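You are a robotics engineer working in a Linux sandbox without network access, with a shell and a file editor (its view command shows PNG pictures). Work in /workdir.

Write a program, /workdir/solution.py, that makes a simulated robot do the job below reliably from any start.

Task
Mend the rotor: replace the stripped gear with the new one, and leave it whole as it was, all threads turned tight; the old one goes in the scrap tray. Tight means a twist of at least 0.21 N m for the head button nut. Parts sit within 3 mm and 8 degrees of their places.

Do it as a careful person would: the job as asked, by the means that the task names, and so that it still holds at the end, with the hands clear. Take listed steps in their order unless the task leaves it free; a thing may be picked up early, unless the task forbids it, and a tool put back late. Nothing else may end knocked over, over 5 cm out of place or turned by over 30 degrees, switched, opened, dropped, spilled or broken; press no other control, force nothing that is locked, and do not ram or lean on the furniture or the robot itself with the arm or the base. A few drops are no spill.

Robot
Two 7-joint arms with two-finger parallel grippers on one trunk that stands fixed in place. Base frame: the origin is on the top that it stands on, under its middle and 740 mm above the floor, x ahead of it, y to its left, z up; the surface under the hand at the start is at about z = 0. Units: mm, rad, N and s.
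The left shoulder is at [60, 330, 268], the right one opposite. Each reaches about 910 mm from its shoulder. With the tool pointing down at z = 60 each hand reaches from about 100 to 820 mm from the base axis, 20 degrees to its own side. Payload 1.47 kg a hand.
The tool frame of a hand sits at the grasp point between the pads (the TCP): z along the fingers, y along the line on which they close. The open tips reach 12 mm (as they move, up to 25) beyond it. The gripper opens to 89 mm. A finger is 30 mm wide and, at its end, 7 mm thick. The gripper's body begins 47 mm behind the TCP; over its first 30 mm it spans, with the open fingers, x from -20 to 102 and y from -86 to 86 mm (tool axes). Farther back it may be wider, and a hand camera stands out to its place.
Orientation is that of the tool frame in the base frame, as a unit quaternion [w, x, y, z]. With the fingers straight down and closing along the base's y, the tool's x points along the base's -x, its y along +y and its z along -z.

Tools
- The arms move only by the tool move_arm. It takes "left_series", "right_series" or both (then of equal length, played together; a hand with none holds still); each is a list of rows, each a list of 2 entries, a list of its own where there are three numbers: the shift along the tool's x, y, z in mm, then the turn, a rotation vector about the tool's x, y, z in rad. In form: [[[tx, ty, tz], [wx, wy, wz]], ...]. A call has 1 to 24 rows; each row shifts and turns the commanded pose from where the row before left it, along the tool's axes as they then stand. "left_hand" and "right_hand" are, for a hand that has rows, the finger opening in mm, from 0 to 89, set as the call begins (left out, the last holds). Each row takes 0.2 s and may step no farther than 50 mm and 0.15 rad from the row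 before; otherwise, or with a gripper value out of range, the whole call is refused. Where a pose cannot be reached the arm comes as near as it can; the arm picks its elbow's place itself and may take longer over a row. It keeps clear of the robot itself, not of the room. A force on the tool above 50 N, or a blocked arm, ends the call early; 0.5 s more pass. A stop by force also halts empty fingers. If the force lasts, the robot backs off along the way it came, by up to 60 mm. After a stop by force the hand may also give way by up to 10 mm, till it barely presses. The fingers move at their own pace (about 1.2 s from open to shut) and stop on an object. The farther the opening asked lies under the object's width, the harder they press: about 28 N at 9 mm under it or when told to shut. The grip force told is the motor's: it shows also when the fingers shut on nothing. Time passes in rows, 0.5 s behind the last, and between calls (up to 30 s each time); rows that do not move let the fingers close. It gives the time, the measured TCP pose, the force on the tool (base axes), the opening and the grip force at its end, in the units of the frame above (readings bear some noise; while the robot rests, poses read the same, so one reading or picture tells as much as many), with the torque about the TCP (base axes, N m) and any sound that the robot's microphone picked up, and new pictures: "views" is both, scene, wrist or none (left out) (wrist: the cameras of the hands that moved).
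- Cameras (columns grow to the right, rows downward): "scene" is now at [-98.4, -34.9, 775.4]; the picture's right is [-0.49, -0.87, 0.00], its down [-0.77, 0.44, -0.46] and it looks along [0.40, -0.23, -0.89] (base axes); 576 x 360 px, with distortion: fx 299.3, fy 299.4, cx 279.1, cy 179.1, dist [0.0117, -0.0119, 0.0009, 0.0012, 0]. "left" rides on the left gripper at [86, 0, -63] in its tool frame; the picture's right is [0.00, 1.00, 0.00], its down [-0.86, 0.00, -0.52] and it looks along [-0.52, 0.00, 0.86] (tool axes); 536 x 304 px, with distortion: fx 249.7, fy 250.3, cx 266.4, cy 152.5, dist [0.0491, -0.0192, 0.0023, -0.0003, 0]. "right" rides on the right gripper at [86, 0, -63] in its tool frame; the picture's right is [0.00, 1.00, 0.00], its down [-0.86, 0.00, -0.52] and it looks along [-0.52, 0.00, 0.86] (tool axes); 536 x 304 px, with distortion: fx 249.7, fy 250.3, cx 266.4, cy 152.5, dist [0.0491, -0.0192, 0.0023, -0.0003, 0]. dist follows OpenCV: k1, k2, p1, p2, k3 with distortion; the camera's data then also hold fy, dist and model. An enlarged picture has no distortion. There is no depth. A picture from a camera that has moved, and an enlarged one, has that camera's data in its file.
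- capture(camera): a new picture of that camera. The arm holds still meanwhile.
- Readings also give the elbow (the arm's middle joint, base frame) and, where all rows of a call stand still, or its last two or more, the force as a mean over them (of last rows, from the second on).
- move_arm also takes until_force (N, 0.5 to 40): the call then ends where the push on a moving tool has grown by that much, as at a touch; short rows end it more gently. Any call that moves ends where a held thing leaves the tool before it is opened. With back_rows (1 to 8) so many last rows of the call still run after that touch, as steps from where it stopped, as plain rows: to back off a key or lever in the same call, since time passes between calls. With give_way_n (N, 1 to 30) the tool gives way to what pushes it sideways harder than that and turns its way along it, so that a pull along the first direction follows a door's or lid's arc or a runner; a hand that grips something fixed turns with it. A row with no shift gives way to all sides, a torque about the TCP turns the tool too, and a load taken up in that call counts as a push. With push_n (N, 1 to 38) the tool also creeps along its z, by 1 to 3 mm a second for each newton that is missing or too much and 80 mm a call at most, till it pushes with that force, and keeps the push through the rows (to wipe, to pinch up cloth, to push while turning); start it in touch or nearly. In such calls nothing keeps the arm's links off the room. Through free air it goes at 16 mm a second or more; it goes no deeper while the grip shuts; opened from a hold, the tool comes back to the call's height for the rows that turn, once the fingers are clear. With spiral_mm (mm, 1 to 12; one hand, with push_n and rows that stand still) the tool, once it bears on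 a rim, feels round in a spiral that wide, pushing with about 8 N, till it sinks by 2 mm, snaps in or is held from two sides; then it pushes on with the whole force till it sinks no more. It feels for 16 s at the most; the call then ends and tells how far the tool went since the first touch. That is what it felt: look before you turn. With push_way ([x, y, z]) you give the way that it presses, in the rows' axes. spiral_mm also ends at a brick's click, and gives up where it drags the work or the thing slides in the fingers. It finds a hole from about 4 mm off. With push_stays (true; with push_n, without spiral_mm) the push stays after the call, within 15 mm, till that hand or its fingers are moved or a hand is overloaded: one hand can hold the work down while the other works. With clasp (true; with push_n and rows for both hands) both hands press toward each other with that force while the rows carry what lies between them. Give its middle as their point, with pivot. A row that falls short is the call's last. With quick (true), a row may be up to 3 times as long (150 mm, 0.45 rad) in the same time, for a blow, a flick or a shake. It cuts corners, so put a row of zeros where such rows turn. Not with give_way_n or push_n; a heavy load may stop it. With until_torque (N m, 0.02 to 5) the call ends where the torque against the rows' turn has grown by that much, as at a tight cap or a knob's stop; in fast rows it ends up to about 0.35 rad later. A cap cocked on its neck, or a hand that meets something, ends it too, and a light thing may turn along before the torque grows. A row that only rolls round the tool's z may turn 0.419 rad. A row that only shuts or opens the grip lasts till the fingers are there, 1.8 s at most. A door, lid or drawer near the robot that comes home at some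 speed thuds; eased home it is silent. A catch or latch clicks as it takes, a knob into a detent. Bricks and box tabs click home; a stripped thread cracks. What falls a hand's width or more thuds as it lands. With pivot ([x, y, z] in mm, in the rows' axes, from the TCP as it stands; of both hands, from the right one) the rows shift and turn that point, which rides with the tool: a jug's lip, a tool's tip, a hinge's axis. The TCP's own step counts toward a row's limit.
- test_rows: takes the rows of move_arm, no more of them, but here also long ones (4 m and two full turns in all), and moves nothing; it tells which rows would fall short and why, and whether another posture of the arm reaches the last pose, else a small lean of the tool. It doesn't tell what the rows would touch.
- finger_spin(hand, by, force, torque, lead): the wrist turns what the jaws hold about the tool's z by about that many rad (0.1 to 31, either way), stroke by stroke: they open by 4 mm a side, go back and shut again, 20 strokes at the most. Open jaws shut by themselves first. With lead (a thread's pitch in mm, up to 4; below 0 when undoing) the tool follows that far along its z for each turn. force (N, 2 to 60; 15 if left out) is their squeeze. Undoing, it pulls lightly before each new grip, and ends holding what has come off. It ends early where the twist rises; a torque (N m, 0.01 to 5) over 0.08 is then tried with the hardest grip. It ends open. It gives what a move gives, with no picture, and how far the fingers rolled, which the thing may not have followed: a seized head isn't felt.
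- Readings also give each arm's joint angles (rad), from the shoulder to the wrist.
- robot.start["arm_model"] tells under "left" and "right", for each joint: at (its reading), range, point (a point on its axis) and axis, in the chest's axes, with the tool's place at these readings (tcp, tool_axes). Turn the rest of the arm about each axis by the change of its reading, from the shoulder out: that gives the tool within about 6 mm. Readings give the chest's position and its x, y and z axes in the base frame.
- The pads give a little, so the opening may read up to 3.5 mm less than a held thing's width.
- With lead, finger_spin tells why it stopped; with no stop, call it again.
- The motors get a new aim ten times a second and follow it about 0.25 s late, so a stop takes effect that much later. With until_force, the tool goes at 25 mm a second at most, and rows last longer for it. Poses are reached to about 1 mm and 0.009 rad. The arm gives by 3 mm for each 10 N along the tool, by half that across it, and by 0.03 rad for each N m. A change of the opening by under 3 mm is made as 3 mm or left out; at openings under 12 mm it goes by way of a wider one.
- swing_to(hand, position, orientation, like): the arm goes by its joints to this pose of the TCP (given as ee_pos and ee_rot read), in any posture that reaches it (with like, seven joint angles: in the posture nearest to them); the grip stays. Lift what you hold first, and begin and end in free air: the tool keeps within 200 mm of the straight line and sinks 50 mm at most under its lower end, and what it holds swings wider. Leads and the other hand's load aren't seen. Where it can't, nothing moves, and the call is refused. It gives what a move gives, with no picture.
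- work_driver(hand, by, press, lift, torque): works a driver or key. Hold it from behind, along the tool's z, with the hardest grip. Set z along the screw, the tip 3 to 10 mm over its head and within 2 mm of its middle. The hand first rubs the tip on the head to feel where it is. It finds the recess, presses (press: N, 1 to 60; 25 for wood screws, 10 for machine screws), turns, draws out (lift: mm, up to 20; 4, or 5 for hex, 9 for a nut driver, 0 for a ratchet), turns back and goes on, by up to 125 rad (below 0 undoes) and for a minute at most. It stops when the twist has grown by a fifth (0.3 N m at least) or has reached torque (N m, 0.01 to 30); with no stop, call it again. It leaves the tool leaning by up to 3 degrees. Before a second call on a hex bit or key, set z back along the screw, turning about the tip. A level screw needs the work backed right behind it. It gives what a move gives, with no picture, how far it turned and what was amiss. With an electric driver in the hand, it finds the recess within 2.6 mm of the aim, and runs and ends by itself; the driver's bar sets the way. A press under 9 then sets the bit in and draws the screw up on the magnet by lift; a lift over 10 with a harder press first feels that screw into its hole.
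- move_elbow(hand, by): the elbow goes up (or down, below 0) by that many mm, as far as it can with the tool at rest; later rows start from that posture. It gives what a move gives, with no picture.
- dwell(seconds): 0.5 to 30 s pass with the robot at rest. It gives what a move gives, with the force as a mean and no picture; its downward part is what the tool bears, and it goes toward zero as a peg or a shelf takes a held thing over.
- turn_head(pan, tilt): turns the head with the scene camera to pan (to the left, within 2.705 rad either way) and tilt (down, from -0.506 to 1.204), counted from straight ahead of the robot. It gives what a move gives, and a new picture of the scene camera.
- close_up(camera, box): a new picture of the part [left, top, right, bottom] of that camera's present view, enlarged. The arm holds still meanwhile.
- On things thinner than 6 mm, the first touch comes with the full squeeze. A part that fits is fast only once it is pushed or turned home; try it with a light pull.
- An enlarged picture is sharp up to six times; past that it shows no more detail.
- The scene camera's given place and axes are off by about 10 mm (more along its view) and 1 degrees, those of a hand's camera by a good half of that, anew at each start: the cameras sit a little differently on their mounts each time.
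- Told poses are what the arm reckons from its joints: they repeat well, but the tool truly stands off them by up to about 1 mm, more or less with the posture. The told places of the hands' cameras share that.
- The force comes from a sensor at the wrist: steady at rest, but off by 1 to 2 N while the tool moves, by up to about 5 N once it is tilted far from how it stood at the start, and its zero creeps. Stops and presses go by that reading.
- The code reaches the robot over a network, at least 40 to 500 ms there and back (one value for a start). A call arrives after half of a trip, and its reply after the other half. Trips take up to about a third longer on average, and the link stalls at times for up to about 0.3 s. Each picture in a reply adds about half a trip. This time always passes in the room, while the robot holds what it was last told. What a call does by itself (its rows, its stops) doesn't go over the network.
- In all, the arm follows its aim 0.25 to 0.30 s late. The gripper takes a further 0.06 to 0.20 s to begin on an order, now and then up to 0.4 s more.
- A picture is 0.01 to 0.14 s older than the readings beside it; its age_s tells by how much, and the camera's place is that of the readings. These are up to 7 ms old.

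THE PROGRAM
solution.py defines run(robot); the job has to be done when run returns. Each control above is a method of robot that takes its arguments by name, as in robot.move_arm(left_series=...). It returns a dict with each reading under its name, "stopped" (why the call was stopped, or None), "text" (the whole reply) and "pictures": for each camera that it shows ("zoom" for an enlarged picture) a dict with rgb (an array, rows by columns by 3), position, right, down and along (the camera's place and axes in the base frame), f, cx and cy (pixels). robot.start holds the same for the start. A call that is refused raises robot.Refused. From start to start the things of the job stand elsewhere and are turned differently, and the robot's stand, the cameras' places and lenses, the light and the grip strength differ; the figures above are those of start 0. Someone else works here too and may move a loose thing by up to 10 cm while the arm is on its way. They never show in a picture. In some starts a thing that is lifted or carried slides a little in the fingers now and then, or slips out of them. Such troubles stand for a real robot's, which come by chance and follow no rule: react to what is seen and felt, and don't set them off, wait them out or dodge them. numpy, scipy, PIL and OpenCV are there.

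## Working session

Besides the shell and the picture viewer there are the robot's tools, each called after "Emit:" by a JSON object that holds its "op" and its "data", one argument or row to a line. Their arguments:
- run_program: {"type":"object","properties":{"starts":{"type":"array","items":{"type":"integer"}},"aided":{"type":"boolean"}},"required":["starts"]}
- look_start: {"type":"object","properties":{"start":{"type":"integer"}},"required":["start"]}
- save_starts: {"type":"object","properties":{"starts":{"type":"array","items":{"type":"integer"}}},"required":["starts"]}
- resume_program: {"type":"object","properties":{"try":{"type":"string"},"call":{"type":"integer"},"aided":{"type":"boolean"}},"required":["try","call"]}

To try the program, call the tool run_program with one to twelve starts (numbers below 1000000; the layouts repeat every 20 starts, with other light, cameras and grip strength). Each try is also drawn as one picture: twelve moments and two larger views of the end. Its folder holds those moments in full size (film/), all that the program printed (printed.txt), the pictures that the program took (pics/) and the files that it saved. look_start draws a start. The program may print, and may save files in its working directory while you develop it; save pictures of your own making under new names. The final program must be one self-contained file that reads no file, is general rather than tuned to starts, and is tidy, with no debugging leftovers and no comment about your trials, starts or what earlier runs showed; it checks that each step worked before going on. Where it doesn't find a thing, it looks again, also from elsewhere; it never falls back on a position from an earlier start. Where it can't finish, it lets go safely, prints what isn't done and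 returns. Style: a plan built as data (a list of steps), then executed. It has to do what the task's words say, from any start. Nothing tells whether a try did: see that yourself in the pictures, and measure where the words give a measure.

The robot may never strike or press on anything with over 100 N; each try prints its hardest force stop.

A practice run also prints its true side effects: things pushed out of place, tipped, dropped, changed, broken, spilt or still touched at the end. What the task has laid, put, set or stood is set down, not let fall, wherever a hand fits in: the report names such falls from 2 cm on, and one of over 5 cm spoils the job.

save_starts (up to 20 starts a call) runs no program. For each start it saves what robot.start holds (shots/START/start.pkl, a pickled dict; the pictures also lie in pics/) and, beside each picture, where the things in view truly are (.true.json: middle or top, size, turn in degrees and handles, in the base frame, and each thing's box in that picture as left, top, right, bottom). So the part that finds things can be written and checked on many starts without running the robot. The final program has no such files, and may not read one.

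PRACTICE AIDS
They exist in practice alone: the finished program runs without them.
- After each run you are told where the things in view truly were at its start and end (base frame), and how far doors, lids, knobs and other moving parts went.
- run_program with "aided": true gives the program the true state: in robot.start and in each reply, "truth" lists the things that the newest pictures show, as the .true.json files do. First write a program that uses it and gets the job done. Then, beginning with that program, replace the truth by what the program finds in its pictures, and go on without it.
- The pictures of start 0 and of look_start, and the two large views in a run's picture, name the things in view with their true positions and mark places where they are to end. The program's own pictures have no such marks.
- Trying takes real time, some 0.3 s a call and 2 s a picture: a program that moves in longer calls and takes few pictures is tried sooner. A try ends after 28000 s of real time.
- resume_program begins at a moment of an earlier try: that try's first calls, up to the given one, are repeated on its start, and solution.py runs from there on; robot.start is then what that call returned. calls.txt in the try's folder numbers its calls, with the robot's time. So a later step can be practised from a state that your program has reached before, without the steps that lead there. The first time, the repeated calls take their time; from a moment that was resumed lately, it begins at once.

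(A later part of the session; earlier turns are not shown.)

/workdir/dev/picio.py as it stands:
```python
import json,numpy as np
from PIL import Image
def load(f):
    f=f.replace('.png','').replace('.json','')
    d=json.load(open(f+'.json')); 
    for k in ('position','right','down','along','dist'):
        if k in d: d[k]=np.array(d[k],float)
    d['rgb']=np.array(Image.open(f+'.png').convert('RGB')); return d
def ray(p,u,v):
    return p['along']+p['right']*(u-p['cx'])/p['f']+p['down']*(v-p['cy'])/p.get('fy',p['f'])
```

```bash
cd /workdir && cat src/a_geom.py src/b_shapes.py src/e_arm.py
```

```text
"""Mend the rotor: strip the mast, scrap the old gear, fit the new one and rebuild the stack.

The right arm does the work and sees with its own camera. Lengths are in mm, angles in rad,
poses are 4 x 4 matrices in the base frame. A thing's own frame lies in the middle of its foot.
"""
from dataclasses import dataclass, replace
from functools import cached_property
from itertools import product

import cv2
import numpy as np
from scipy.ndimage import distance_transform_edt, map_coordinates, maximum_filter1d
from scipy.spatial import ConvexHull
from scipy.spatial.transform import Rotation

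UP = np.array([0.0, 0.0, 1.0])


# ---------------------------------------------------------------- geometry

def frame(shift=(0, 0, 0), turn=(0, 0, 0)):
    pose = np.eye(4)
    pose[:3, :3] = Rotation.from_rotvec(turn).as_matrix()
    pose[:3, 3] = shift
    return pose


def upright(x, y, z, yaw=0.0):
    return frame((x, y, z), (0, 0, yaw))


def carry(pose, points):
    return np.asarray(points) @ pose[:3, :3].T + pose[:3, 3]


def inverse(pose):
    return np.linalg.inv(pose)


def raised(pose, height):
    return frame(height * UP) @ pose


def turned(pose, yaw):
    return pose @ upright(0, 0, 0, yaw)


def at_height(pose, z):
    return raised(pose, z - pose[2, 3])


def turn_of(pose):
    return Rotation.from_matrix(pose[:3, :3]).as_rotvec()


def yaw_of(pose):
    return np.arctan2(pose[1, 0], pose[0, 0])


def lean_of(pose):
    return np.arccos(np.clip(pose[2, 2], -1, 1))


def wrap(angle, period=2 * np.pi):
    return (angle + period / 2) % period - period / 2


def yaw_between(pose, goal, period=2 * np.pi):
    """The least turn that makes a thing which repeats after period (0: a round one) look as at the goal."""
    return wrap(yaw_of(goal) - yaw_of(pose), period) if period else 0.0


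def turned_like(pose, goal, period):
    """The pose that looks the same as this one and has the yaw nearest to the goal's."""
    return turned(pose, yaw_of(goal) - yaw_of(pose) - yaw_between(pose, goal, period))


def distance(a, b):
    return np.linalg.norm(a[:3, 3] - b[:3, 3])


def alike(a, b):
    return distance(a, b) < 6 and np.linalg.norm(turn_of(inverse(a) @ b)) < 0.3


def pointing_down(heading, dip=0.0):
    """Tool axes with the camera looking along heading; dip lowers the camera's side."""
    return frame(turn=(0, 0, heading)) @ frame(turn=(0, np.pi - dip, 0))


def heading_of(tool):
    return np.arctan2(-tool[0, 1], tool[1, 1])


# ---------------------------------------------------------------- shapes

class Solid:
    """A convex piece of a thing."""

    def __init__(self, colour, points):
        hull = ConvexHull(points)
        self.colour = colour
        self.points = hull.points[hull.vertices]
        self.planes = np.unique(hull.equations.round(4), axis=0)

    def moved(self, pose):
        return Solid(self.colour, carry(pose, self.points))

    def depth(self, origin, rays):
        """How far along each ray it is met; infinite where it is missed."""
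        gap = -(self.planes[:, :3] @ origin + self.planes[:, 3])
        rate = rays @ self.planes[:, :3].T
        rate[np.abs(rate) < 1e-9] = 1e-9
        reach = gap / rate
        enter = np.where(rate < 0, reach, 0).max(1)
        leave = np.where(rate > 0, reach, np.inf).min(1)
        return np.where(enter < leave, enter, np.inf)


def block(colour, xs, ys, zs):
    return Solid(colour, [(x, y, z) for x in xs for y in ys for z in zs])


def lathe(colour, rings, x=0.0, y=0.0, sides=24):
    angles = np.arange(sides) * 2 * np.pi / sides
    return Solid(colour, [(x + r * np.cos(a), y + r * np.sin(a), z) for r, z in rings for a in angles])


def drum(colour, radius, zs, x=0.0, y=0.0, sides=24):
    return lathe(colour, [(radius, z) for z in zs], x, y, sides)


def rod(colour, radius, span, z, yaw=0.0):
    return drum(colour, radius, span, sides=16).moved(upright(0, 0, z, yaw) @ frame(turn=(0, np.pi / 2, 0)))


def around(count, *solids):
    return [s.moved(upright(0, 0, 0, 2 * np.pi * k / count)) for k in range(count) for s in solids]


def rounded_square(colour, half, corner, zs):
    angles = np.radians(np.arange(0, 91, 30))
    rim = [(half - corner + corner * np.cos(a), half - corner + corner * np.sin(a)) for a in angles]
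    return Solid(colour, [(i * x, j * y, z) for x, y in rim for i in (-1, 1) for j in (-1, 1) for z in zs])


def corners(solids):
    return np.concatenate([solid.points for solid in solids])


def centred(solids, pose):
    """The pose shifted so that the solids stand on the level 0, their middle over the origin."""
    points = carry(pose, corners(solids))
    return frame(-np.append((points.min(0) + points.max(0))[:2] / 2, points[:, 2].min())) @ pose


def lying(name, roll, yaw=0.0):
    """A part's body when it has been turned by yaw and then rolled over by roll, in degrees."""
    body = [solid for solid in SHAPES[name] if solid.colour != "plain"]
    pose = centred(body, frame(turn=(np.radians(roll), 0, 0)) @ upright(0, 0, 0, np.radians(yaw)))
    return [solid.moved(pose) for solid in body]


SHAPES = {
    "nut": [drum("red", 9.5, (0.1, 3.3)), lathe("red", [(16, 3.3), (16, 13.2), (10, 15), (3, 16)]),
            drum("black", 2.7, (0, 0.1), sides=12)],
    "hub": [block("steel", (-14, 14), (-12, 12), (0, 20)),
            *around(2, rod("teal", 9, (18.5, 46.5), 10),
                    *[block("teal", (46.5, 74), (-7.7, 7.7), zs) for zs in ((2.2, 5.2), (14.8, 17.8))],
                    drum("steel", 2.2, (2, 18), x=66, sides=12), drum("steel", 4, (17.8, 19.4), x=66, sides=12))],
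    "driver": [drum("brass", 12, (0.5, 14)), *around(2, block("dark", (-4, 24), (12, 15.5), (4, 10)))],
    "swashplate": [drum("steel", 8.5, (0, 2.3)), drum("blue", 22, (2.3, 12.3)), drum("plain", 15, (12.3, 16.6)),
                   drum("steel", 16.3, (16.6, 18.2)), drum("brass", 8, (18.2, 23.2)),
                   rod("plain", 1.8, (22, 46), 5.8, np.pi / 2)],
    "bridge": [block("red", (-8.5, 8.5), (15, 36), (0, 9)), block("red", (-76, 76), (-15, 15), (0, 9)),
               drum("steel", 12, (9, 14)), block("plain", (-8, 8), (36, 40), (0, 34)),
               *around(2, drum("hole", 3, (9, 9.1), x=67.2, sides=12))],
    "collar": [drum("brass", 9.9, (0, 13.4))],
    "old gear": [drum("tan", 49, (0, 8), sides=40), drum("plain", 14, (8, 22))],
    "new gear": [drum("plain", 49.3, (0, 7.9), sides=40), drum("white", 49.3, (7.9, 8), sides=40),
                 drum("plain", 13, (8, 22)), *around(6, drum("hole", 8.5, (8, 8.1), x=30, sides=16))],
    "tray": [rounded_square("red", 70, 13, (0, 24.5))],
    "stand": [block("dark", (-85, 85), (-60, 60), (0, 15)), block("brass", (-30, 30), (-62, -53), (15, 15.2)),
              drum("plain", 36, (26, 34)), drum("plain", 5, (34, 157), sides=8),
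              *around(2, drum("plain", 6, (15, 83), x=67, sides=8))],
    "board": [block("grey", (-365, 365), (-140, 140), (0, 9))],
}
# The turn after which a thing looks the same again; 0 for a round one.
PERIODS = {"nut": 0, "collar": 0, "swashplate": 0, "old gear": 0, "new gear": np.pi / 3, "tray": np.pi / 2,
           "hub": np.pi, "driver": np.pi, "board": np.pi, "bridge": 2 * np.pi, "stand": 2 * np.pi}

# A fallen part counts as a shape of its own for each way it can lie. On its side, its top faces along -y.
LIES = {name: [f"{name} on its side", f"{name} on its back"] for name in ("nut", "hub", "driver", "swashplate")}
LIES["collar"] = ["collar on its side"]
for part, lies in LIES.items():
    for lie, roll in zip(lies, (90, 180)):
        SHAPES[lie] = lying(part, roll, -54 if lie == "driver on its side" else 0)
        PERIODS[lie] = PERIODS[part] if roll == 180 else np.pi

BOARD_TOP = 9.0
TRAY_FLOOR = 4.0
MAST_TOP = 157.0
SEATS = {"old gear": 34, "collar": 56, "bridge": 70, "swashplate": 84, "driver": 108, "hub": 126, "nut": 146}
SEATS["new gear"] = SEATS["old gear"]


def tip_reach(gap):
    """How far the finger tips reach beyond the TCP at an opening."""
    return np.interp(gap, [0, 21, 30, 44, 60, 89], [24.8, 25.4, 25.1, 24.0, 21.4, 12.6])


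def fingers(gap, spare):
    """Both fingers in the tool frame, grown by spare."""
    tip, pad = tip_reach(gap), gap / 2
    rows = [(tip + spare, 7), (tip - 15, 13), (tip - 40, 27), (-47, 45)]
    return around(2, Solid("hand", [(x, y, z) for x in (-15 - spare, 15 + spare) for z, thick in rows
                                    for y in (pad - spare / 2, pad + thick + spare)]))


# ---------------------------------------------------------------- the arm

CRUISE = 240.0
SHOULDER_HEIGHT = 268.0
REACH = 688.0  # from the shoulder to the back of the hand
ELBOW_ROOM = 220.0  # to be kept from a shoulder
STILL = np.zeros(6)


class Trouble(Exception):
    """Something kept a step from being done."""


def rows_along(path):
    """The shift and the turn from each pose of a path to the next."""
    moves = [inverse(a) @ b for a, b in zip(path, path[1:])]
    return np.array([np.append(move[:3, 3], turn_of(move)) for move in moves])


class Arm:
    def __init__(self, robot, side):
        self.robot, self.side = robot, side
        self.shoulder = np.array([60.0, 330.0 if side == "left" else -330.0])
        self.note(robot.start)
        self.aim = self.pose

    def note(self, reply):
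        w, x, y, z = reply[self.side + "_ee_rot"]
        self.pose = frame(reply[self.side + "_ee_pos"], Rotation.from_quat([x, y, z, w]).as_rotvec())
        self.twist = reply[self.side + "_moment"][2]
        self.gap = reply[self.side + "_finger_gap"]
        self.squeezing = reply[self.side + "_grasp_force"] > 6
        self.elbow, self.joints = np.array(reply[self.side + "_elbow"]), np.array(reply[self.side + "_joint angles"])
        self.stopped = reply.get("stopped")

    def bearing(self, point):
        return np.arctan2(*(point[1::-1] - self.shoulder[::-1]))

    def easy_heading(self, point):
        """The heading at which the wrist is in the middle of its range."""
        return self.bearing(point) + np.pi

    def wrist(self, tool):
        return wrap(heading_of(tool) - self.easy_heading(tool[:3, 3]))

    def within_reach(self, tool):
        """The nearest pose at that height with the arm neither stretched nor crowded by a shoulder."""
        height = carry(tool, (0, 0, -250))[2] - SHOULDER_HEIGHT
        shortest, longest = np.interp(height, (60, 210), (205, 170)), np.sqrt(REACH ** 2 - height ** 2)
        for centre, least, most in ((self.shoulder * (1, -1), ELBOW_ROOM, np.inf), (self.shoulder, shortest, longest)):
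            out = np.append(carry(tool, (0, 0, -250))[:2] - centre, 0)
            span = np.linalg.norm(out)
            tool = frame(out / span * (np.clip(span, least, most) - span)) @ tool
        return tool

    def strain(self, tool):
        """How far a pose lies outside of what the arm is sure to reach."""
        by_post = max(120 - np.linalg.norm(carry(tool, (0, 0, -150))[:2]), 0)
        outward = (upright(0, 0, 0, -self.bearing(tool[:3, 3])) @ tool)[0, 2]  # would straighten the wrist
        return (distance(tool, self.within_reach(tool)) + by_post
                + 300 * (max(abs(self.wrist(tool)) - 2.3, 0) + max(outward - 0.5, 0)))

    def manages(self, *goals):
        """Ask the robot whether it could go through these poses."""
        path = [self.aim]
        for goal in goals:
            way = self.line(path[-1], goal, 45)
            path += [way[len(way) // 3], way[2 * len(way) // 3], goal]
        reply = self.robot.test_rows(**{self.side + "_series": rows_along(path).reshape(-1, 2, 3).tolist()})
        return "fall short" not in reply["text"]

    def play(self, rows, gap=None, **options):
        """Run rows of a shift and a turn each; true if they ran to their end."""
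        if gap is not None:
            options[self.side + "_hand"] = float(gap)
        for first in range(0, len(rows), 24):
            batch = np.array(rows[first:first + 24], float)
            self.note(self.robot.move_arm(**{self.side + "_series": batch.reshape(-1, 2, 3).tolist()}, **options))
            for row in batch:
                self.aim = nudged(self.aim, row)
            if self.stopped:
                break
        off = inverse(self.pose) @ self.aim
        if self.stopped or "give_way_n" in options or "push_n" in options:
            self.aim = self.pose
        else:
            self.aim = self.pose @ frame(off[:3, 3].clip(-0.8, 0.8), turn_of(off).clip(-0.006, 0.006))
        return not self.stopped

    def line(self, start, goal, step):
        """Poses along a straight line, turning the way that the wrist can."""
        spin = self.wrist(goal) - self.wrist(start) + self.bearing(goal[:3, 3]) - self.bearing(start[:3, 3])
        lean = turn_of(inverse(start) @ frame(turn=-spin * UP) @ goal)
        count = int(np.ceil(max(distance(start, goal) / step, (abs(spin) + np.linalg.norm(lean)) / 0.14, 1)))
        path = []
        for share in np.linspace(0, 1, count + 1):
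            path.append(frame(turn=share * spin * UP) @ start @ frame(turn=share * lean))
            path[-1][:3, 3] = start[:3, 3] + share * (goal[:3, 3] - start[:3, 3])
        return path

    def go(self, goal, step=45.0, by_way_of=(), **options):
        path = [self.aim]
        for pose in [*by_way_of, goal]:
            path += self.line(path[-1], pose, step)[1:]
        return self.play(rows_along(path), **options)

    def move(self, goal, step=45.0, by_way_of=(), gap=None):
        """Move through free air."""
        arrived = self.go(goal, step, by_way_of, gap=gap)
        if arrived and distance(self.pose, goal) > 1.2:
            arrived = self.go(goal, step)
        if not arrived or distance(self.pose, goal) > 6:
            raise Trouble(self.stopped or "a place is out of reach")

    def above(self, tool):
        return self.within_reach(at_height(tool, max(tool[2, 3], CRUISE)))

    def rise(self, step=45.0):
        if self.pose[2, 3] < CRUISE - 10:
            self.move(self.above(self.aim), step)

    def lift_elbow(self):
        """Bring the elbow over the arm's line, from where long moves do not wind up the shoulder."""
        if abs(np.sin(self.bearing(self.elbow) - self.bearing(carry(self.pose, (0, 0, -250))))
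               * np.linalg.norm(self.elbow[:2] - self.shoulder)) > 40:
            self.note(self.robot.move_elbow(hand=self.side, by=200))

    def wound_up(self):
        return np.abs(self.joints[[2, 4]]).max() > 1.7

    def travel(self, goal, gap=None):
        """Go over everything on the table to the goal."""
        self.rise()
        self.lift_elbow()
        if goal[2, 3] < CRUISE - 10:
            self.move(self.above(goal), gap=gap)
        self.move(goal, gap=gap)

    def feel(self, goal, force):
        """Go slowly toward the goal; true if something was touched on the way."""
        return not self.go(goal, until_force=force)

    def grip(self, gap):
        self.play([STILL], gap)

    def grip_fixed(self, gap):
        """Close on something that cannot move, letting the hand centre itself on it."""
        self.play([STILL] * 8, gap, give_way_n=2)

    def roll(self, angle, advance=0.0, **options):
        count = int(np.ceil(abs(angle) / 0.4))
        return self.play([(0, 0, advance / count, 0, 0, angle / count)] * count, **options)

    def press(self, rows, force, **options):
        """Run rows while pushing straight down."""
        self.play(rows, push_n=force, push_way=(-self.aim[2, :3]).tolist(), **options)

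    def unwind(self, goal):
        """Rise, and swing to a high pose in a plain posture."""
        self.go(self.within_reach(at_height(self.aim, max(self.aim[2, 3], 400))))
        x, y, z, w = Rotation.from_matrix(goal[:3, :3]).as_quat().tolist()
        posture = [float(self.bearing(goal[:3, 3])), -0.5, 0.2, 2.3, 0.1, 1.2, float(-self.wrist(goal))]
        self.note(self.robot.swing_to(hand=self.side, position=goal[:3, 3].tolist(), orientation=[w, x, y, z],
                                      like=posture))
        self.aim = self.pose


class Eye:
    """The camera on an arm."""

    def __init__(self, arm, load):
        self.arm, self.load, self.lens = arm, load, Lens()
        data = arm.robot.start["pictures"][arm.side]
        self.mount = inverse(arm.pose) @ told_pose(data)
        self.focal, self.centre = data["f"], np.array([data["cx"], data["cy"]])
        self.size = np.array(data["rgb"].shape[1::-1], float)

    def viewpoint(self, point, heading, span, elevation):
        """The tool pose from which the camera looks at a point from span away."""
        tool = pointing_down(heading, np.arcsin(self.mount[2, 2]) - elevation)
        camera = tool @ self.mount
        tool[:3, 3] = point - span * camera[:3, 2] - camera[:3, 3]
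        return self.arm.within_reach(tool)

    def take(self, points):
        """A picture enlarged as far as it still shows all the points."""
        local = carry(inverse(self.arm.pose @ self.mount), points)
        pixels = (self.centre + self.focal * local[:, :2] / np.maximum(local[:, 2:], 1)).clip(0, self.size)
        half = self.size / 2 * np.clip((np.ptp(pixels, axis=0) / self.size).max(), 0.25, 1)
        middle = ((pixels.min(0) + pixels.max(0)) / 2).clip(half, self.size - half)
        reply = self.arm.robot.close_up(camera=self.arm.side, box=np.append(middle - half, middle + half).tolist())
        picture = Picture(reply["pictures"]["zoom"], self.arm.pose, self.arm.gap, self.lens)
        picture.load = self.load()
        return picture

    def take_shape(self, solids, pose, spare):
        points = carry(pose, corners(solids))
        return self.take(np.concatenate([points + spare * np.array(way) for way in
                                         ((1, 0, 0), (-1, 0, 0), (0, 1, 0), (0, -1, 0))]))
```

```bash
cd /workdir && cat src/c_vision.py src/d_search.py
```

```text
# ---------------------------------------------------------------- pictures

def ramp(value, low, high):
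    return np.clip((value - low) / (high - low), 0, 1)


SHADES = {
    "red": lambda r, g, b: ramp((r - g) / (r + 12), 0.3, 0.56),
    "teal": lambda r, g, b: ramp((np.minimum(g, 2 * g - b) - r) / (g + 12), 0.15, 0.45),
    "blue": lambda r, g, b: ramp((b - np.maximum(r, g)) / (b + 12), 0.1, 0.32),
    "brass": lambda r, g, b: ramp((g - b) / (g + 12), 0.3, 0.54),
    "tan": lambda r, g, b: ramp((g - b) / (g + 12), 0.12, 0.4) * (1 - SHADES["red"](r, g, b)),
    "grey": lambda r, g, b: 1 - ramp((np.maximum(r, g) - b) / (g + 12), 0.12, 0.32),
    "dark": lambda r, g, b: np.clip(np.log(100 / (g + 1)) / 0.47, -0.3, 2.0),
    "black": lambda r, g, b: 1 - ramp(r, 45, 85),
    "white": lambda r, g, b: np.clip(np.log((np.minimum(g, b) + 1) / 100) / 0.47, -0.8, 1.3),
}
ALIKE = {"white": ["white", "plain", "steel"], "brass": ["brass", "tan"], "tan": ["brass", "tan"]}


class Lens:
    """What is learnt about the hand camera: its colour cast and how it sits on its mount."""

    def __init__(self):
        self.gains = np.ones(3)
        self.mount = np.zeros(6)

    def balance(self, rgb):
        """Scale the colours so that the grey board reads 100 in each."""
        rows, columns = rgb.shape[:2]
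        pixels = cv2.blur(rgb, (3, 3))[rows // 5:rows * 2 // 3, columns // 6:-columns // 6].reshape(-1, 3) + 1.0
        warmth = np.log(pixels[:, 0] / pixels[:, 2])
        grey = np.median(pixels[np.abs(warmth) < np.percentile(np.abs(warmth), 50)], axis=0)
        self.gains = 100 / grey


def told_pose(data):
    axes = np.array([data["right"], data["down"], data["along"]]).T
    return frame(data["position"], Rotation.from_matrix(axes).as_rotvec())


class Picture:
    def __init__(self, data, tool, gap, lens):
        self.lens, self.tool, self.gap = lens, tool, gap
        self.load = []  # the solids of a held part, which hide what lies behind them
        self.rgb = cv2.GaussianBlur(data["rgb"].astype(np.float32), (0, 0), 0.6)
        self.focal, self.centre = data["f"], np.array([data["cx"], data["cy"]]) - 0.5
        self.size = np.array(self.rgb.shape[1::-1])
        self.told = told_pose(data)
        self.shades = {}

    def camera(self, mount=None):
        mount = self.lens.mount if mount is None else mount
        axes, pose = self.tool[:3, :3], self.told.copy()
        pose[:3, 3] += axes @ mount[:3]
        pose[:3, :3] = frame(turn=axes @ mount[3:])[:3, :3] @ pose[:3, :3]
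        return pose

    def project(self, points, mount=None):
        local = carry(inverse(self.camera(mount)), points)
        return self.centre + self.focal * local[..., :2] / np.maximum(local[..., 2:], 1.0)

    def shows(self, pixels, border=2):
        return ((pixels > border) & (pixels < self.size - 1 - border)).all(-1)

    def colours(self):
        return self.rgb * self.lens.gains

    def shade(self, colour):
        if colour not in self.shades:
            self.shades[colour] = SHADES[colour](*self.colours().transpose(2, 0, 1))
        return self.shades[colour]

    def read(self, image, pixels):
        return map_coordinates(image, [pixels[..., 1], pixels[..., 0]], order=1, mode="nearest")

    def first_met(self, pixels, scene):
        """For each pixel, the number of the nearest solid in a list of (solid, pose); -1 for none."""
        camera = self.camera()
        rays = np.c_[(pixels - self.centre) / self.focal, np.ones(len(pixels))] @ camera[:3, :3].T
        nearest, met = np.full(len(pixels), np.inf), np.full(len(pixels), -1)
        for number, (solid, pose) in enumerate(scene):
            corners = self.project(carry(pose, solid.points))
            near = np.flatnonzero(((pixels >= corners.min(0)) & (pixels <= corners.max(0))).all(1))
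            depth = solid.depth(carry(inverse(pose), camera[:3, 3]), rays[near] @ pose[:3, :3])
            closer = depth < nearest[near]
            nearest[near[closer]], met[near[closer]] = depth[closer], number
        return met

    def hand(self):
        spare = 1.5 if self.lens.mount.any() else 6.0
        return [(solid, self.tool) for solid in fingers(self.gap, spare)] + self.load


def placed(things):
    return [(solid, pose) for name, pose in things.items() for solid in SHAPES[name]]


# ---------------------------------------------------------------- matching shapes to pictures

def outline(picture, solids, pose, others):
    """Points on the visible colour borders of a shape: own place, outward normal in the picture, colour."""
    scene = [(solid, pose) for solid in solids] + others + picture.hand()
    colours = np.array([solid.colour for solid, _ in scene] + ["none"])
    points, normals, owners = [], [], []
    for number, solid in enumerate(solids):
        if solid.colour not in SHADES and solid.colour not in ("hole", "steel"):
            continue
        pixels = picture.project(carry(pose, solid.points))
        ring = ConvexHull(pixels).vertices
        ring = np.append(ring, ring[0])
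        sides = np.diff(pixels[ring], axis=0)
        lengths = np.linalg.norm(sides, axis=1)
        run = np.append(0, np.cumsum(lengths))
        steps = np.linspace(0, run[-1], int(np.clip(run[-1] / 4, 12, 120)), endpoint=False) + 0.5
        side = np.searchsorted(run, steps).clip(1, len(sides)) - 1
        points.append(np.stack([np.interp(steps, run, axis) for axis in solid.points[ring].T], 1))
        normals.append(sides[side][:, ::-1] * (1, -1) / lengths[side, None])
        owners.append(np.full(len(steps), number))
    points, normals, owners = np.concatenate(points), np.concatenate(normals), np.concatenate(owners)
    pixels = picture.project(carry(pose, points))
    probes = np.concatenate([pixels + k * normals for k in (-0.4, 0.4, -2, 2)])
    met = picture.first_met(probes, scene).reshape(4, -1)
    inner, outer = colours[met[2]], colours[met[3]]
    own = np.isin(inner, list(SHADES))
    keep = (picture.shows(pixels, 4) & (met[0] == owners) & (inner == colours[owners]) & (inner != outer)
            & (outer == colours[met[1]]) & (outer != "hand") & (own | np.isin(outer, list(SHADES)) & (met[3] < len(solids))))
    return points[keep], np.where(own[:, None], normals, -normals)[keep], np.where(own, inner, outer)[keep]


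def find_borders(picture, pixels, normals, colours, reach):
    """How far along its normal each colour really ends, in pixels; nan where no border is seen."""
    steps = np.arange(-reach - 3.0, reach + 3.1, 0.5)
    track = pixels[:, None] + steps[:, None] * normals[:, None]
    profile = np.zeros(track.shape[:2])
    for colour in set(colours):
        profile[colours == colour] = picture.read(picture.shade(colour), track[colours == colour])
    weights = np.array([[1, 2, 3, 3, 2, 0, -2, -3, -3, -2, -1]]) / 11.0
    drop = cv2.filter2D(profile, -1, weights)[:, 5:-5]
    steps, rows = steps[5:-5], np.arange(len(drop))
    best = (drop - 0.25 * np.abs(steps) / reach)[:, 1:-1].argmax(1) + 1
    before, peak, after = (drop[rows, best + k] for k in (-1, 0, 1))
    fine = np.clip(0.5 * (after - before) / np.maximum(2 * peak - before - after, 1e-6), -1, 1)
    return np.where(peak > 0.3, steps[best] + 0.5 * fine, np.nan)


def nudged(pose, change):
    return pose @ frame(change[:3], change[3:6])


def fit(solids, guess, pictures, slack, others=(), reach=6.0, calibrate=False):
    """Fit a shape's pose to the colour borders in pictures.

    slack is how far each of the pose's six numbers may plausibly be off, in its own axes. With
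    calibrate, the camera's mount is fitted too. Gives the pose and the share of borders that agree.
    """
    lens = pictures[0].lens
    slack = np.append(slack, np.array([6, 6, 6, 0.015, 0.015, 0.015]) * calibrate)
    free, state = np.flatnonzero(slack), np.append(np.zeros(6), lens.mount)
    agree = 0.0
    for share in (1, 1, 0.6, 0.4, 0.2, 0.1, 0.1):
        pose, rates, misses = nudged(guess, state), [], []
        for picture in pictures:
            points, normals, colours = outline(picture, solids, pose, list(others))
            if len(points) < 8:
                continue
            per_mm = picture.focal / distance(picture.told, pose)
            window = max(3, int(share * reach * per_mm))
            pixels = picture.project(carry(pose, points))
            misses.append(np.stack([find_borders(picture, pixels, normals, colours, window),
                                    np.full(len(points), max(window / 4, 0.4 * per_mm)),
                                    np.full(len(points), max(1.5, 0.8 * per_mm))], 1))
            tries = [state + 1e-3 * slack * (np.arange(12) == k) for k in free]
            rates.append(np.stack([((picture.project(carry(nudged(guess, s), points), s[6:]) - pixels)
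                                    * normals).sum(1) * 1e3 for s in tries], 1))
        if not misses:
            return guess, 0.0
        (miss, scale, limit), rate = np.concatenate(misses).T, np.concatenate(rates)
        seen, step = ~np.isnan(miss), np.zeros(len(free))
        miss = np.where(seen, miss, 0)
        for _ in range(4):
            weight = seen / (1 + ((miss - rate @ step) / scale) ** 2) / (3 * scale) ** 2
            step = np.linalg.solve(rate.T * weight @ rate + np.eye(len(free)),
                                   rate.T * weight @ miss - state[free] / slack[free])
        state[free] += step * slack[free]
        lens.mount = state[6:].copy()
        agree = np.mean(seen & (np.abs(miss - rate @ step) < limit))
    return nudged(guess, state), agree


def support(solids, pose, pictures, others):
    """How many more of a shape's pixels show its colours than not; those of a small black hole count fivefold."""
    total = 0.0
    for picture in pictures:
        pixels = np.argwhere(np.ones(picture.size))
        met = picture.first_met(pixels, [(solid, pose) for solid in solids] + others + picture.hand())
        for number, solid in enumerate(solids):
            if solid.colour in SHADES:
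                shade = picture.read(picture.shade(solid.colour), pixels[met == number]).clip(0, 1)
                total += (2 * shade - 1).sum() * (5 if solid.colour == "black" else 1)
    return total


def pin_turned(pose, pictures, arc=np.pi):
    """The swashplate's pose, turned by arc at most to where its steel pin is seen; None if it is not seen."""
    turns, across = np.arange(-arc, arc, 0.005), np.linspace(-3.9, 3.9, 27)
    x, y = np.meshgrid(across, np.arange(27, 45, 1.5))
    cos, sin = np.cos(turns)[:, None, None], np.sin(turns)[:, None, None]
    points = carry(pose, np.stack([cos * x - sin * y, sin * x + cos * y, 5.5 + 0 * cos * x], -1))
    weights = np.interp(np.abs(across[1:] + across[:-1]) / 2, (1.9, 2.7), (1, -1))
    score = np.zeros(len(turns))
    for picture in pictures:
        pixels = picture.project(points)
        middle = pixels[:, :, 13].reshape(-1, 2)
        visible = picture.shows(middle) & (picture.first_met(middle, picture.hand()) < 0)
        light = picture.read(np.log(picture.rgb[..., 1] + 10), pixels) * visible.reshape(len(turns), -1, 1)
        streaks = np.sqrt(np.abs(np.median(np.diff(light), axis=1))) * weights
        score += np.minimum(streaks[:, :13].sum(1), streaks[:, 13:].sum(1)) + streaks.sum(1) / 2
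    score = np.convolve(score, np.hanning(9) / 4, "same")
    return turned(pose, turns[score.argmax()]) if score.max() > 1.4 else None


# ---------------------------------------------------------------- the table from above

CELL = 2.0
CORNER = np.array([0.0, -700.0])
GRID = np.stack(np.meshgrid(*[low + CELL * np.arange(n) for low, n in zip(CORNER, (330, 600))], indexing="ij"), -1)


def cells(points):
    index = np.rint((points[..., :2] - CORNER) / CELL).astype(int)
    return index[..., 0].clip(0, GRID.shape[0] - 1), index[..., 1].clip(0, GRID.shape[1] - 1)


def paint(image, spots, value):
    """Fill the convex hull of spots, given as (column, row)."""
    hull = cv2.convexHull(np.rint(spots * 16).clip(-1e6, 1e6).astype(np.int32))
    return cv2.fillConvexPoly(image, hull, value, shift=4)


def from_above(pictures, image_of, z, hidden, grid=GRID):
    """An image laid onto the level z; 0 where the hand or a hidden solid is in the way."""
    total, count = np.zeros((2, *grid.shape[:2]), np.float32)
    for picture in pictures:
        covered = np.zeros(picture.rgb.shape[:2], np.float32)
        for solid, pose in hidden + picture.hand():
            paint(covered, picture.project(carry(pose, solid.points)), 1)
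        pixels = picture.project(np.dstack([grid, np.full(grid.shape[:2], z)]))
        seen = picture.shows(pixels) & (picture.read(cv2.dilate(covered, np.ones((5, 5))), pixels) == 0)
        total += seen * picture.read(image_of(picture), pixels)
        count += seen
    return total / np.maximum(count, 1)


def templates(solids, period):
    """A shape seen from above: for each yaw, a filter for each colour that favours it inside and not beside."""
    half = int(max(np.hypot(*solid.points[:, :2].T).max() for solid in solids) / CELL) + 7
    for yaw in np.arange(0, period or 0.01, min(0.17, 6 / half)):
        plan = np.zeros((2 * half + 1,) * 2, np.uint8)
        for number, solid in enumerate(solids):
            paint(plan, carry(upright(0, 0, 0, yaw), solid.points)[:, 1::-1] / CELL + half, number + 1)
        colours, filters = np.array(["none"] + [solid.colour for solid in solids])[plan], {}
        for colour in set(colours.flat) & set(SHADES):
            inside = (colours == colour).astype(np.float32)
            beside = cv2.dilate(inside, cv2.getStructuringElement(cv2.MORPH_ELLIPSE, (11, 11))) - inside
            filters[colour] = (inside / inside.sum() - beside / beside.sum()) * np.sqrt(inside.sum())
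        total = sum(kernel.clip(0).sum() for kernel in filters.values())
        yield yaw, {colour: kernel / total for colour, kernel in filters.items()}


def likely_places(solids, period, levels, pictures, known, near=None):
    """The few upright poses at which a shape's colours match the pictures best, with their scores.

    Known solids of a like colour are left out of account. near is a point and a distance to keep within.
    """
    solids = sorted(solids, key=lambda solid: solid.points[:, 2].max())
    tops = {solid.colour: solid.points[:, 2].max() - 1 for solid in solids[::-1] if solid.colour in SHADES}
    filters, grid, allowed = list(templates(solids, period)), GRID, True
    if near:
        point, span = near
        rows, columns = cells(point + (span + 90) * np.array([[-1], [1]]))
        grid = GRID[rows[0]:rows[1] + 1, columns[0]:columns[1] + 1]
        allowed = np.linalg.norm(grid - point[:2], axis=-1) < span
    found = []
    for level in levels:
        views = {}
        for colour, top in tops.items():
            hidden = [(solid, pose) for solid, pose in known if solid.colour in ALIKE.get(colour, [colour])]
            views[colour] = from_above(pictures, lambda picture: picture.shade(colour), level + top, hidden, grid)
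        for yaw, kernels in filters:
            score = allowed * sum(cv2.filter2D(views[colour], -1, kernel, borderType=cv2.BORDER_CONSTANT)
                                  for colour, kernel in kernels.items())
            for _ in range(3):
                row, column = np.unravel_index(score.argmax(), score.shape)
                found.append((score[row, column], upright(*grid[row, column], level, yaw)))
                score[max(row - 10, 0):row + 11, max(column - 10, 0):column + 11] = 0
    places = []
    for score, pose in sorted(found, key=lambda entry: -entry[0]):
        if score > 0.28 and all(distance(pose, other) > 20 or abs(yaw_between(pose, other, period)) > 2
                                for _, other in places):
            places.append((score, pose))
    return places[:3]


def best_of(solids, places, pictures, others):
    """The best fitting of some likely places, or None where none fits."""
    best, place = 0.0, None
    for score, guess in places:
        pose, agree = fit(solids, guess, pictures, (10, 10, 3, 0, 0, 0.2), others, reach=10)
        if agree > 0.42 and agree + score > best:
            best, place = agree + score, pose
    return place


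def clutter_in(pictures, board, things):
    """Where on the board something coloured stands that is none of the known things."""
    def tint(picture):
        warmth = np.log((picture.rgb[..., 0] + 5) / (picture.rgb[..., 2] + 5))
        usual = (cv2.medianBlur(np.uint8(np.clip(128 + 200 * warmth, 0, 255)), 41) - 128.0) / 200
        return np.abs(warmth - usual).astype(np.float32)

    return (from_above(pictures, tint, BOARD_TOP, placed(things)) > 0.2) & (board_margin(board) > 12)


def board_margin(board):
    """For each cell, how far inside the board's edge it lies."""
    local = carry(inverse(board), np.dstack([GRID, 0 * GRID[..., 0]]))[..., :2]
    return (SHAPES["board"][0].points[:, :2].max(0) - np.abs(local)).min(-1)


# ---------------------------------------------------------------- room for the hand

def hand_points(gap):
    """Points on the underside of the fingers, the gripper and its camera, in the tool frame."""
    tip, pad = tip_reach(gap), gap / 2
    points = [(x, side * (pad + out), z) for x in np.linspace(-15, 15, 5) for side in (-1, 1)
              for out, z in ((0, tip), (7, tip), (13, tip - 15), (20, tip - 28), (27, tip - 40), (43, -47))]
    for xs, ys, zs in (((-24, 24), 45, (-47, -110, -170)), ((62, 108), 24, (-47, -95)), ((-56, -32), 25, (-82,)),
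                       ((-35, 35), 35, (-240,))):
        points += [(x, y, z) for x in np.linspace(*xs, 5) for y in np.linspace(-ys, ys, 7) for z in zs]
    return np.array(points)


def foot_points(name):
    """Points that cover a thing's underside, in its own frame."""
    plan = np.zeros((101, 101), np.uint8)
    for solid in SHAPES[name]:
        paint(plan, solid.points[:, 1::-1] / CELL + 50, 1)
    chosen = plan - cv2.erode(plan, np.ones((3, 3)))
    chosen[::2, ::2], chosen[1::2, 1::2] = 0, 0
    chosen[::4, ::4] |= plan[::4, ::4]
    return np.c_[(np.argwhere(chosen) - 50) * CELL, np.full(chosen.sum(), 2.0)]


class Room:
    """How far points are, sideways, from anything that reaches up to them; below 0 inside it."""

    LEVELS = np.array([3, 9.2, 20, 24, 28, 32, 36, 44, 55, 70, 85, 100, 120, 150, 180, 220])

    def __init__(self, scene, board, clutter):
        far_edge = carry(board, SHAPES["board"][0].points)[:, 0].max()
        heights = np.clip((GRID[..., 0] - far_edge - 8) / 0.45, 0, 270)  # the leaflet leans back behind the board
        heights[board_margin(board) > 0] = BOARD_TOP
        heights[clutter] = BOARD_TOP + 13
        for y in (-330, 0, 330):  # the robot's own feet
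            heights[np.hypot(GRID[..., 0] - 40, GRID[..., 1] - y) < 60] = 270
        for solid, pose in scene:
            points = carry(pose, solid.points)
            cover = paint(np.zeros(heights.shape), (points[:, :2] - CORNER)[:, ::-1] / CELL, points[:, 2].max())
            heights = np.maximum(heights, cover)
        self.gaps = CELL * np.stack([distance_transform_edt(heights < level) - distance_transform_edt(heights >= level)
                                     for level in self.LEVELS])

    def around(self, points):
        level = (np.searchsorted(self.LEVELS, points[..., 2] - 1, "right") - 1).clip(0)
        return self.gaps[(level, *cells(points))].min(-1)
```

```bash
cd /workdir && cat dev/hooks.py dev/lg.sh dev/ed.py dev/vis.py dev/x_tip.py; ls runs | tail -30
```

```text
# ======================================================== DEV HOOKS (logging only)
import pickle as _pk, time as _tm, traceback as _tb
np.set_printoptions(suppress=True, linewidth=250)
_N = {'head button nut':'nut','rotor hub':'hub','swash driver':'driver','swashplate':'swashplate','bearing bridge':'bridge','shaft collar':'collar','stripped gear':'old gear','new gear':'new gear','scrap tray':'tray','mast stand':'stand'}
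_OFF = {'bridge':12.5,'swashplate':12}
class _S: truth={}; fresh=set(); n=0; t=0; depth=0; pics=0; job=None; raw={}; label=[]; cpu=_tm.process_time()
_f = open('log.txt','w',buffering=1)
def _log(*a): print(' '*_S.depth+' '.join(str(x) for x in a), file=_f)
def _show(T): return np.r_[T[:3,3],np.degrees(yaw_of(T)),np.degrees(lean_of(T))].round(1)
def _truth(rep):
    ts=rep.get('truth')
    if ts is None: return
    ts=ts['things'] if isinstance(ts,dict) else ts
    _S.fresh=set(); ch=[]
    for t in ts:
        if t['name'] in _N:
            n=_N[t['name']]; T=upright(*t['centre'][:2],t['foot_top_z'][0],np.radians(t['yaw']))@frame((0,-_OFF.get(n,0),0))
            old=_S.raw.get(n); _S.fresh.add(n)
            if old is None or np.abs(np.subtract(old['centre'],t['centre'])).max()>1.5 or abs(old['tilt']-t['tilt'])>1.5 or (n!='nut' and abs(old['yaw']-t['yaw'])>1.5):
                ch.append(f"{n} {_show(T)[:4]} tilt {t['tilt']}"); _S.raw[n]=t
            _S.truth[n]=T
    if ch: _log('      ~', '; '.join(ch))
class _Proxy:
    def __init__(s,r): s.r=r; s.start=r.start; s.Refused=r.Refused; _truth(r.start)
    def __getattr__(s,name):
        def call(**kw):
            cpu=_tm.process_time()-_S.cpu
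            try: rep=getattr(s.r,name)(**kw)
            except s.r.Refused as e: _log('REFUSED',name,e); raise
            _S.n+=1; _S.t=rep.get('time',_S.t)
            opts={k:(round(v,2) if isinstance(v,float) else v) for k,v in kw.items() if 'series' not in k and k not in('push_way','box','position','orientation','like')}
            if 'right_ee_pos' in rep and name!='close_up':
                h='left' if 'left_series' in kw else 'right'
                rows=np.array(kw.get(h+'_series',[[[0]*3]*2]))
                _log(f"#{_S.n} t{_S.t} {name[:5]}{'L' if h=='left' else ''} n{len(rows)} d{rows[:,0].sum(0).round(1)} w{rows[:,1].sum(0).round(2)} {opts or ''} p{rep[h+'_ee_pos']} F{rep[h+'_contact_force']} Mz{rep[h+'_moment'][2]} gap{rep[h+'_finger_gap']}/{rep[h+'_grasp_force']} q{np.round(rep[h+'_joint angles'],1).tolist()}".replace(', ',','), ('cpu%.1f'%cpu if cpu>1 else ''), 'STOP '+str(rep['stopped']) if rep['stopped'] else '')
                known=('time','right joints allow','left joints allow','left_','right_','chest','head pan','truth','stopped')
                extra=[l for l in rep['text'].split('\n') if l and not l.startswith(known)]
                if extra: _log('      !',' | '.join(extra)[:400])
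            else: _log(f"#{_S.n} t{_S.t} {name}", ('cpu%.1f'%cpu if cpu>1 else ''))
            _truth(rep); j=_S.job
            if j is not None and j.held and j.held in _S.fresh and 'right_ee_pos' in rep and name!='close_up':
                w,x,y,z=rep['right_ee_rot']; T=frame(rep['right_ee_pos'],Rotation.from_quat([x,y,z,w]).as_rotvec()); E=T@j.hold; G=_S.truth[j.held]
                d=T[:3,:3].T@(G[:3,3]-E[:3,3]); tl=_S.raw[j.held]['tilt']-np.degrees(lean_of(E)); dy=np.degrees(wrap(yaw_of(G)-yaw_of(E),2*np.pi if j.held=='swashplate' else PERIODS[j.held] or 1e-6))
                if np.abs(d).max()>2.4 or abs(tl)>2.4 or abs(dy)>2.4: _log('      DRIFT',j.held,d.round(1),'tilt %.0f yaw %.0f'%(tl,dy))
            _S.cpu=_tm.process_time()
            return rep
        return call
def _err(n,T):
    if ' on its' in n: b=n.split(' on its')[0]; return f"true {_S.raw[b]['centre']} {_S.raw[b]['yaw']} tilt {_S.raw[b]['tilt']}" if b in _S.raw else ''
    if n not in _S.truth: return ''
    G=_S.truth[n]; return f"err {(T[:3,3]-G[:3,3]).round(1)} {np.degrees(wrap(yaw_of(T)-yaw_of(G),2*np.pi if n=='swashplate' else PERIODS[n] or 1e-6)):.1f}{'' if n in _S.fresh else ' (stale)'}"
def _fmt(x):
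    if isinstance(x,np.ndarray): return _show(x) if x.shape==(4,4) else x.round(2) if x.size<8 else 'arr'
    if isinstance(x,(list,tuple)): return '('+','.join(str(_fmt(y)) for y in x[:4])+')'
    if isinstance(x,Grasp): return f'G{x.width}{"" if x.proper else "x"}'
    if isinstance(x,float): return round(x,2)
    if isinstance(x,(str,int,bool,np.bool_)) or x is None: return x
    return type(x).__name__
def _wrap(cls,name):
    f=getattr(cls,name)
    def g(s,*a,**k):
        _S.job=s; _log('>',name,*[_fmt(x) for x in a if not isinstance(x,list)]); _S.depth+=1; _S.label.append(name)
        try: r=f(s,*a,**k)
        except Exception as e:
            _log('RAISED',repr(e)); raise
        finally: _S.depth-=1; _S.label.pop()
        n=a[0] if a and isinstance(a[0],str) else None; more=''
        if name=='find_rotor': more=f"{_show(s.stand)} {_err('stand',s.stand)} mount {s.eye.lens.mount.round(3)}"
        elif n in s.loose and name in('locate','search_for','still_there'): more=f"{_show(s.loose[n])} {_err(n,s.loose[n])}"
        elif name=='identify': more=' '.join(f"{k} {_show(v)} {_err(k,v)} T{_S.raw.get(n,{}).get('tilt')}" for k,v in s.loose.items() if k.startswith(n))
        elif name=='find_on_mast' and r: more=f"{_show(s.stack[n])} {_err(n,s.stand@s.stack[n])}"
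        elif s.held: more=f"held {s.held} {_show(s.arm.pose@s.hold)} {_err(s.held,s.arm.pose@s.hold)}"
        if r is not None or more: _log('<',name,'' if r is None else _fmt(r),more)
        return r
    setattr(cls,name,g)
for _c in (Bench,Handler,Job):
  for _n,_v in list(vars(_c).items()):
    if callable(_v) and not _n.startswith('_') and _n not in('seat','rotor','things','in_view','room','usual_tool','overviews','above_seat','look_at','rotor_views','nut_tool','grip_nut','nut_rise','carried','attempt','check_grip','close_on','on_its_seat','serves','ranked_grasps','floor_under','load','reaches','close_views','lookout','keep_posture'): _wrap(_c,_n)
_take=Eye.take
def _t(s,points):
    p=_take(s,points); _S.pics+=1; j=_S.job; cpu=_tm.process_time()
    _log(f"   pic {_S.pics}")
    _pk.dump(dict(rgb=np.uint8(np.clip(p.rgb+.5,0,255)),focal=p.focal,centre=p.centre,told=p.told,tool=p.tool,gap=p.gap,mount=s.lens.mount,gains=s.lens.gains,truth=dict(_S.truth),raw=dict(_S.raw),fresh=_S.fresh,label=list(_S.label),call=_S.n,
        state={k:getattr(j,k) for k in('stand','board','stack','loose','held','hold')}),open('p%03d.pkl'%_S.pics,'wb'))
    return p
Eye.take=_t
_fit=fit
def fit(solids,guess,pictures,*a,**k):
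    pose,agree=_fit(solids,guess,pictures,*a,**k); d=inverse(guess)@pose
    _log(f"   fit {len(solids)}s/{len(pictures)}p agree {agree:.2f} d{d[:3,3].round(1)} w{np.degrees(turn_of(d)).round(1)} -> {_show(pose)}")
    return pose,agree
_sup=support
def support(solids,pose,*a):
    r=_sup(solids,pose,*a); _log('   support',[k for k,v in SHAPES.items() if v is solids],round(r),_show(pose)); return r
_run=run
def run(robot):
    try: _run(_Proxy(robot))
    except Exception:
        _log(_tb.format_exc()); print(_tb.format_exc()[-600:])
    _log('END t',_S.t); print('t',_S.t,'calls',_S.n,'pics',_S.pics)
#!/bin/bash
# lg.sh run from-regex nlines : compact log
awk -v p="$2" '$0~p{f=1} f' runs/$1/log.txt | grep -v '^ *pic' | grep -v '! right joints allow' | sed 's/^ *//; s/  */ /g; s/\[ /[/g; s/ \]/]/g; s/-0\. /0 /g; s/\. / /g; s/\.\]/]/g; s/move_ //; s/w\[-\?0 -\?0 -\?0\] //' | cut -c1-${4:-200} | head -${3:-60}
def sub(f,a,b):
    f='/workdir/'+f; s=open(f).read(); assert s.count(a)==1,(f,a,s.count(a)); open(f,'w').write(s.replace(a,b))
def between(f,a,b,new):
    f='/workdir/'+f; s=open(f).read(); assert s.count(a)==1,(f,a,s.count(a)); i=s.index(a); j=s.index(b,i+1) if b else len(s); open(f,'w').write(s[:i]+new+s[j:])
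import sys,glob,pickle,json
sys.path.insert(0,'/workdir/dev')
DIMS={}
def D(k,v): return DIMS.setdefault(k,v)
import os
if os.path.exists('/workdir/dev/dims.json'): DIMS.update(json.load(open('/workdir/dev/dims.json')))
PIXOFF=0.0
for _f in sorted(glob.glob('/workdir/src/[a-d]_*.py')): exec(compile(open(_f).read(),_f,'exec'))
from PIL import Image
from picio import load
NAMES={'head button nut':'nut','rotor hub':'hub','swash driver':'driver','swashplate':'swashplate','bearing bridge':'bridge','shaft collar':'collar','stripped gear':'old gear','new gear':'new gear','scrap tray':'tray','mast stand':'stand'}
OFFY={'bridge':12.5,'swashplate':12}
def true_things(ts):
    ts=ts['things'] if isinstance(ts,dict) else ts; out={}
    for t in ts:
        if t['name'] in NAMES:
            n=NAMES[t['name']]; out[n]=upright(*t['centre'][:2],t['foot_top_z'][0],np.radians(t['yaw']))@frame((0,-OFFY.get(n,0),0))
    return out
def tool_of(d):
    cam=frame(d['position']); cam[:3,:3]=Rotation.from_matrix(np.array([d['right'],d['down'],d['along']]).T).as_matrix()
    m=frame((86,0,-63)); m[:3,:3]=Rotation.from_matrix(np.array([[0,1,0],[-.856,0,-.517],[-.517,0,.856]]).T).as_matrix()
    return cam@inverse(m)
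def pic_png(f,lens,gap=89):
    d=load(f)
    if 'dist' in d:
        K=np.array([[d['f'],0,d['cx']],[0,d['fy'],d['cy']],[0,0,1]]); K2=K.copy(); K2[1,1]=d['f']; d['rgb']=cv2.undistort(d['rgb'],K,d['dist'],None,K2)
    return Picture(d,tool_of(d),gap,lens)
def pic_pkl(f,lens):
    d=pickle.load(open(f,'rb')); p=Picture(d,tool_of(d),d['rep'].get('right_finger_gap',{'nut':(46,32),'hub':(40,24),'driver':(46,31),'swashp':(56,44),'bridge':(46,30),'collar':(36,21),'stripped':(42,28),'new':(42,26)}.get(f.split('/s_')[1].split('_')[0],(89,89) if 'cal' in f else (42,42))['held' in f]),lens); p.truth=true_things(d['rep']['truth']); return p
def draw(p,solids,pose,others=(),k=2,crop=True,full=False):
    im=cv2.resize(np.clip(p.rgb,0,255).astype(np.uint8),None,fx=k,fy=k,interpolation=cv2.INTER_CUBIC)
    if full:
        for s,T in [(s,pose) for s in solids]+p.hand():
            h=cv2.convexHull(((p.project(carry(T,s.points))+.5)*k-.5).clip(-9000,9000).round().astype(np.int32)); cv2.polylines(im,[h],True,(255,0,255),1)
    pts,n,c=outline(p,solids,pose,list(others)); px=p.project(carry(pose,pts))
    if len(px):
      m=find_borders(p,px,n,c,4)
      for q,mm in zip(px,m): cv2.circle(im,tuple(((q+.5)*k-.5).round().astype(int).tolist()),1,(0,255,0) if abs(mm)<1.5 else (255,255,0) if mm==mm else (255,0,255),-1)
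      if crop:
        a=p.project(carry(pose,np.concatenate([s.points for s in solids]))); lo=np.maximum(a.min(0)-12,0)*k; hi=(a.max(0)+12)*k; im=im[int(lo[1]):int(hi[1]),int(lo[0]):int(hi[0])]
    return im
def sheet(ims,f='/tmp/m.png',W=1500):
    x=y=h=0; P=[]
    for im in ims:
        if x+im.shape[1]>W: x=0;y+=h;h=0
        P.append((x,y,im)); x+=im.shape[1]+2; h=max(h,im.shape[0]+2)
    M=Image.new('RGB',(W,y+h))
    for x,y,im in P: M.paste(Image.fromarray(im),(x,y))
    M.save(f)
def rotor_solids():
    return SHAPES['stand']+[s.moved(upright(0,0,SEATS[n])) for n in SEATS if n!='new gear' for s in SHAPES[n]]
def show(T): return np.r_[T[:3,3],np.degrees(yaw_of(T)),np.degrees(lean_of(T))].round(1)
np.set_printoptions(suppress=True,linewidth=200)
def P(run,n):
    d=pickle.load(open(f'/workdir/runs/{run}/p{n:03d}.pkl','rb')); return mkP(d)
def mkP(d):
    lens=Lens(); lens.mount=d['mount']; lens.gains=d['gains']
    p=Picture.__new__(Picture); p.lens=lens; p.tool=d['tool']; p.gap=d['gap']; p.rgb=d['rgb'].astype(np.float32); p.focal=d['focal']; p.centre=d['centre']; p.size=np.array(p.rgb.shape[1::-1]); p.told=d['told']; p.shades={}; p.load=[]
    p.truth=d['truth']; p.label=d['label']; p.state=d['state']; p.call=d['call']; p.raw=d['raw']; p.fresh=d['fresh']
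    return p
def allP(run):
    out=[]
    for f in sorted(glob.glob(f'/workdir/runs/{run}/p[0-9]*.pkl')):
        p=mkP(pickle.load(open(f,'rb'))); p.n=int(f[-7:-4]); p.run=run; out.append(p)
    return out
def tag(im,t):
    im=np.ascontiguousarray(np.clip(im,0,255).astype(np.uint8)); cv2.putText(im,str(t),(3,12),0,0.42,(255,255,0),1); return im

# ---- dev experiment: tumble each part on purpose, then stand it up
def _lie(j,name): return next(k for k in [name,*LIES.get(name,[])] if k in j.loose)
def tumble(j,name):
    fw={'nut':(Grasp(32,4.8,dip=32),[(0,90,0),(0,-90,0)]),'driver':(Grasp(31,4.8,dip=32),[(0,90,0),(0,-90,0)]),'collar':(Grasp(21,4.8,dip=32),[(0,90,0),(0,-90,0)]),
        'hub':(Grasp(18,6,lean=15,along=33),[(70,0,0),(-70,0,0)]),'swashplate':(Grasp(44,5,90,dip=32),[(90,0,0),(-90,0,0)])}
    old=GRASPS[name]; GRASPS[name]=[fw[name][0]]+[Grasp(old[0].width,4,fw[name][0].width==44 and 90,proper=False)]; TIPS[name]=fw[name][1]
    try: j.take_properly(name); j.tilt_hold(); j.leave()
    finally: GRASPS[name]=old; del TIPS[name]
    j.identify(name); lie=_lie(j,name); print(name,'1:',lie,_S.raw[name]['tilt'])
    if lie.endswith('side'):
        TIPS[lie]=[(50,0,0)]
        try: j.take_properly(lie); j.tilt_hold(); j.leave()
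        finally: TIPS[lie]=[(-50,0,0)]
        j.identify(name); print(name,'2:',_lie(j,name),_S.raw[name]['tilt'])
    j.stand_up(name); print(name,'end:',_lie(j,name),_S.raw[name]['tilt'])
def _tumble(j,name):
    try: tumble(j,name)
    except Trouble as e:
        print('tumble',name,e); j.recover(name)
        if j.held: j.set_aside(j.held)
Job.tumble=_tumble
PLAN[:]=PLAN[:6]+[('tumble','driver'),PLAN[6],('tumble','swashplate'),PLAN[7],PLAN[8],('tumble','collar'),('tumble','nut')]+PLAN[9:]
TRIES=3
024_start0
024_start3
025_start1
025_start4
026_start20
026_start22
026_start27
026_start28
026_start30
026_start33
027_start1
027_start12
027_start13
027_start7
028_start41
028_start43
028_start44
028_start45
028_start46
028_start49
028_start51
028_start52
028_start54
028_start55
028_start56
028_start57
029_start43
030_start43
031_start43
032_start43
```

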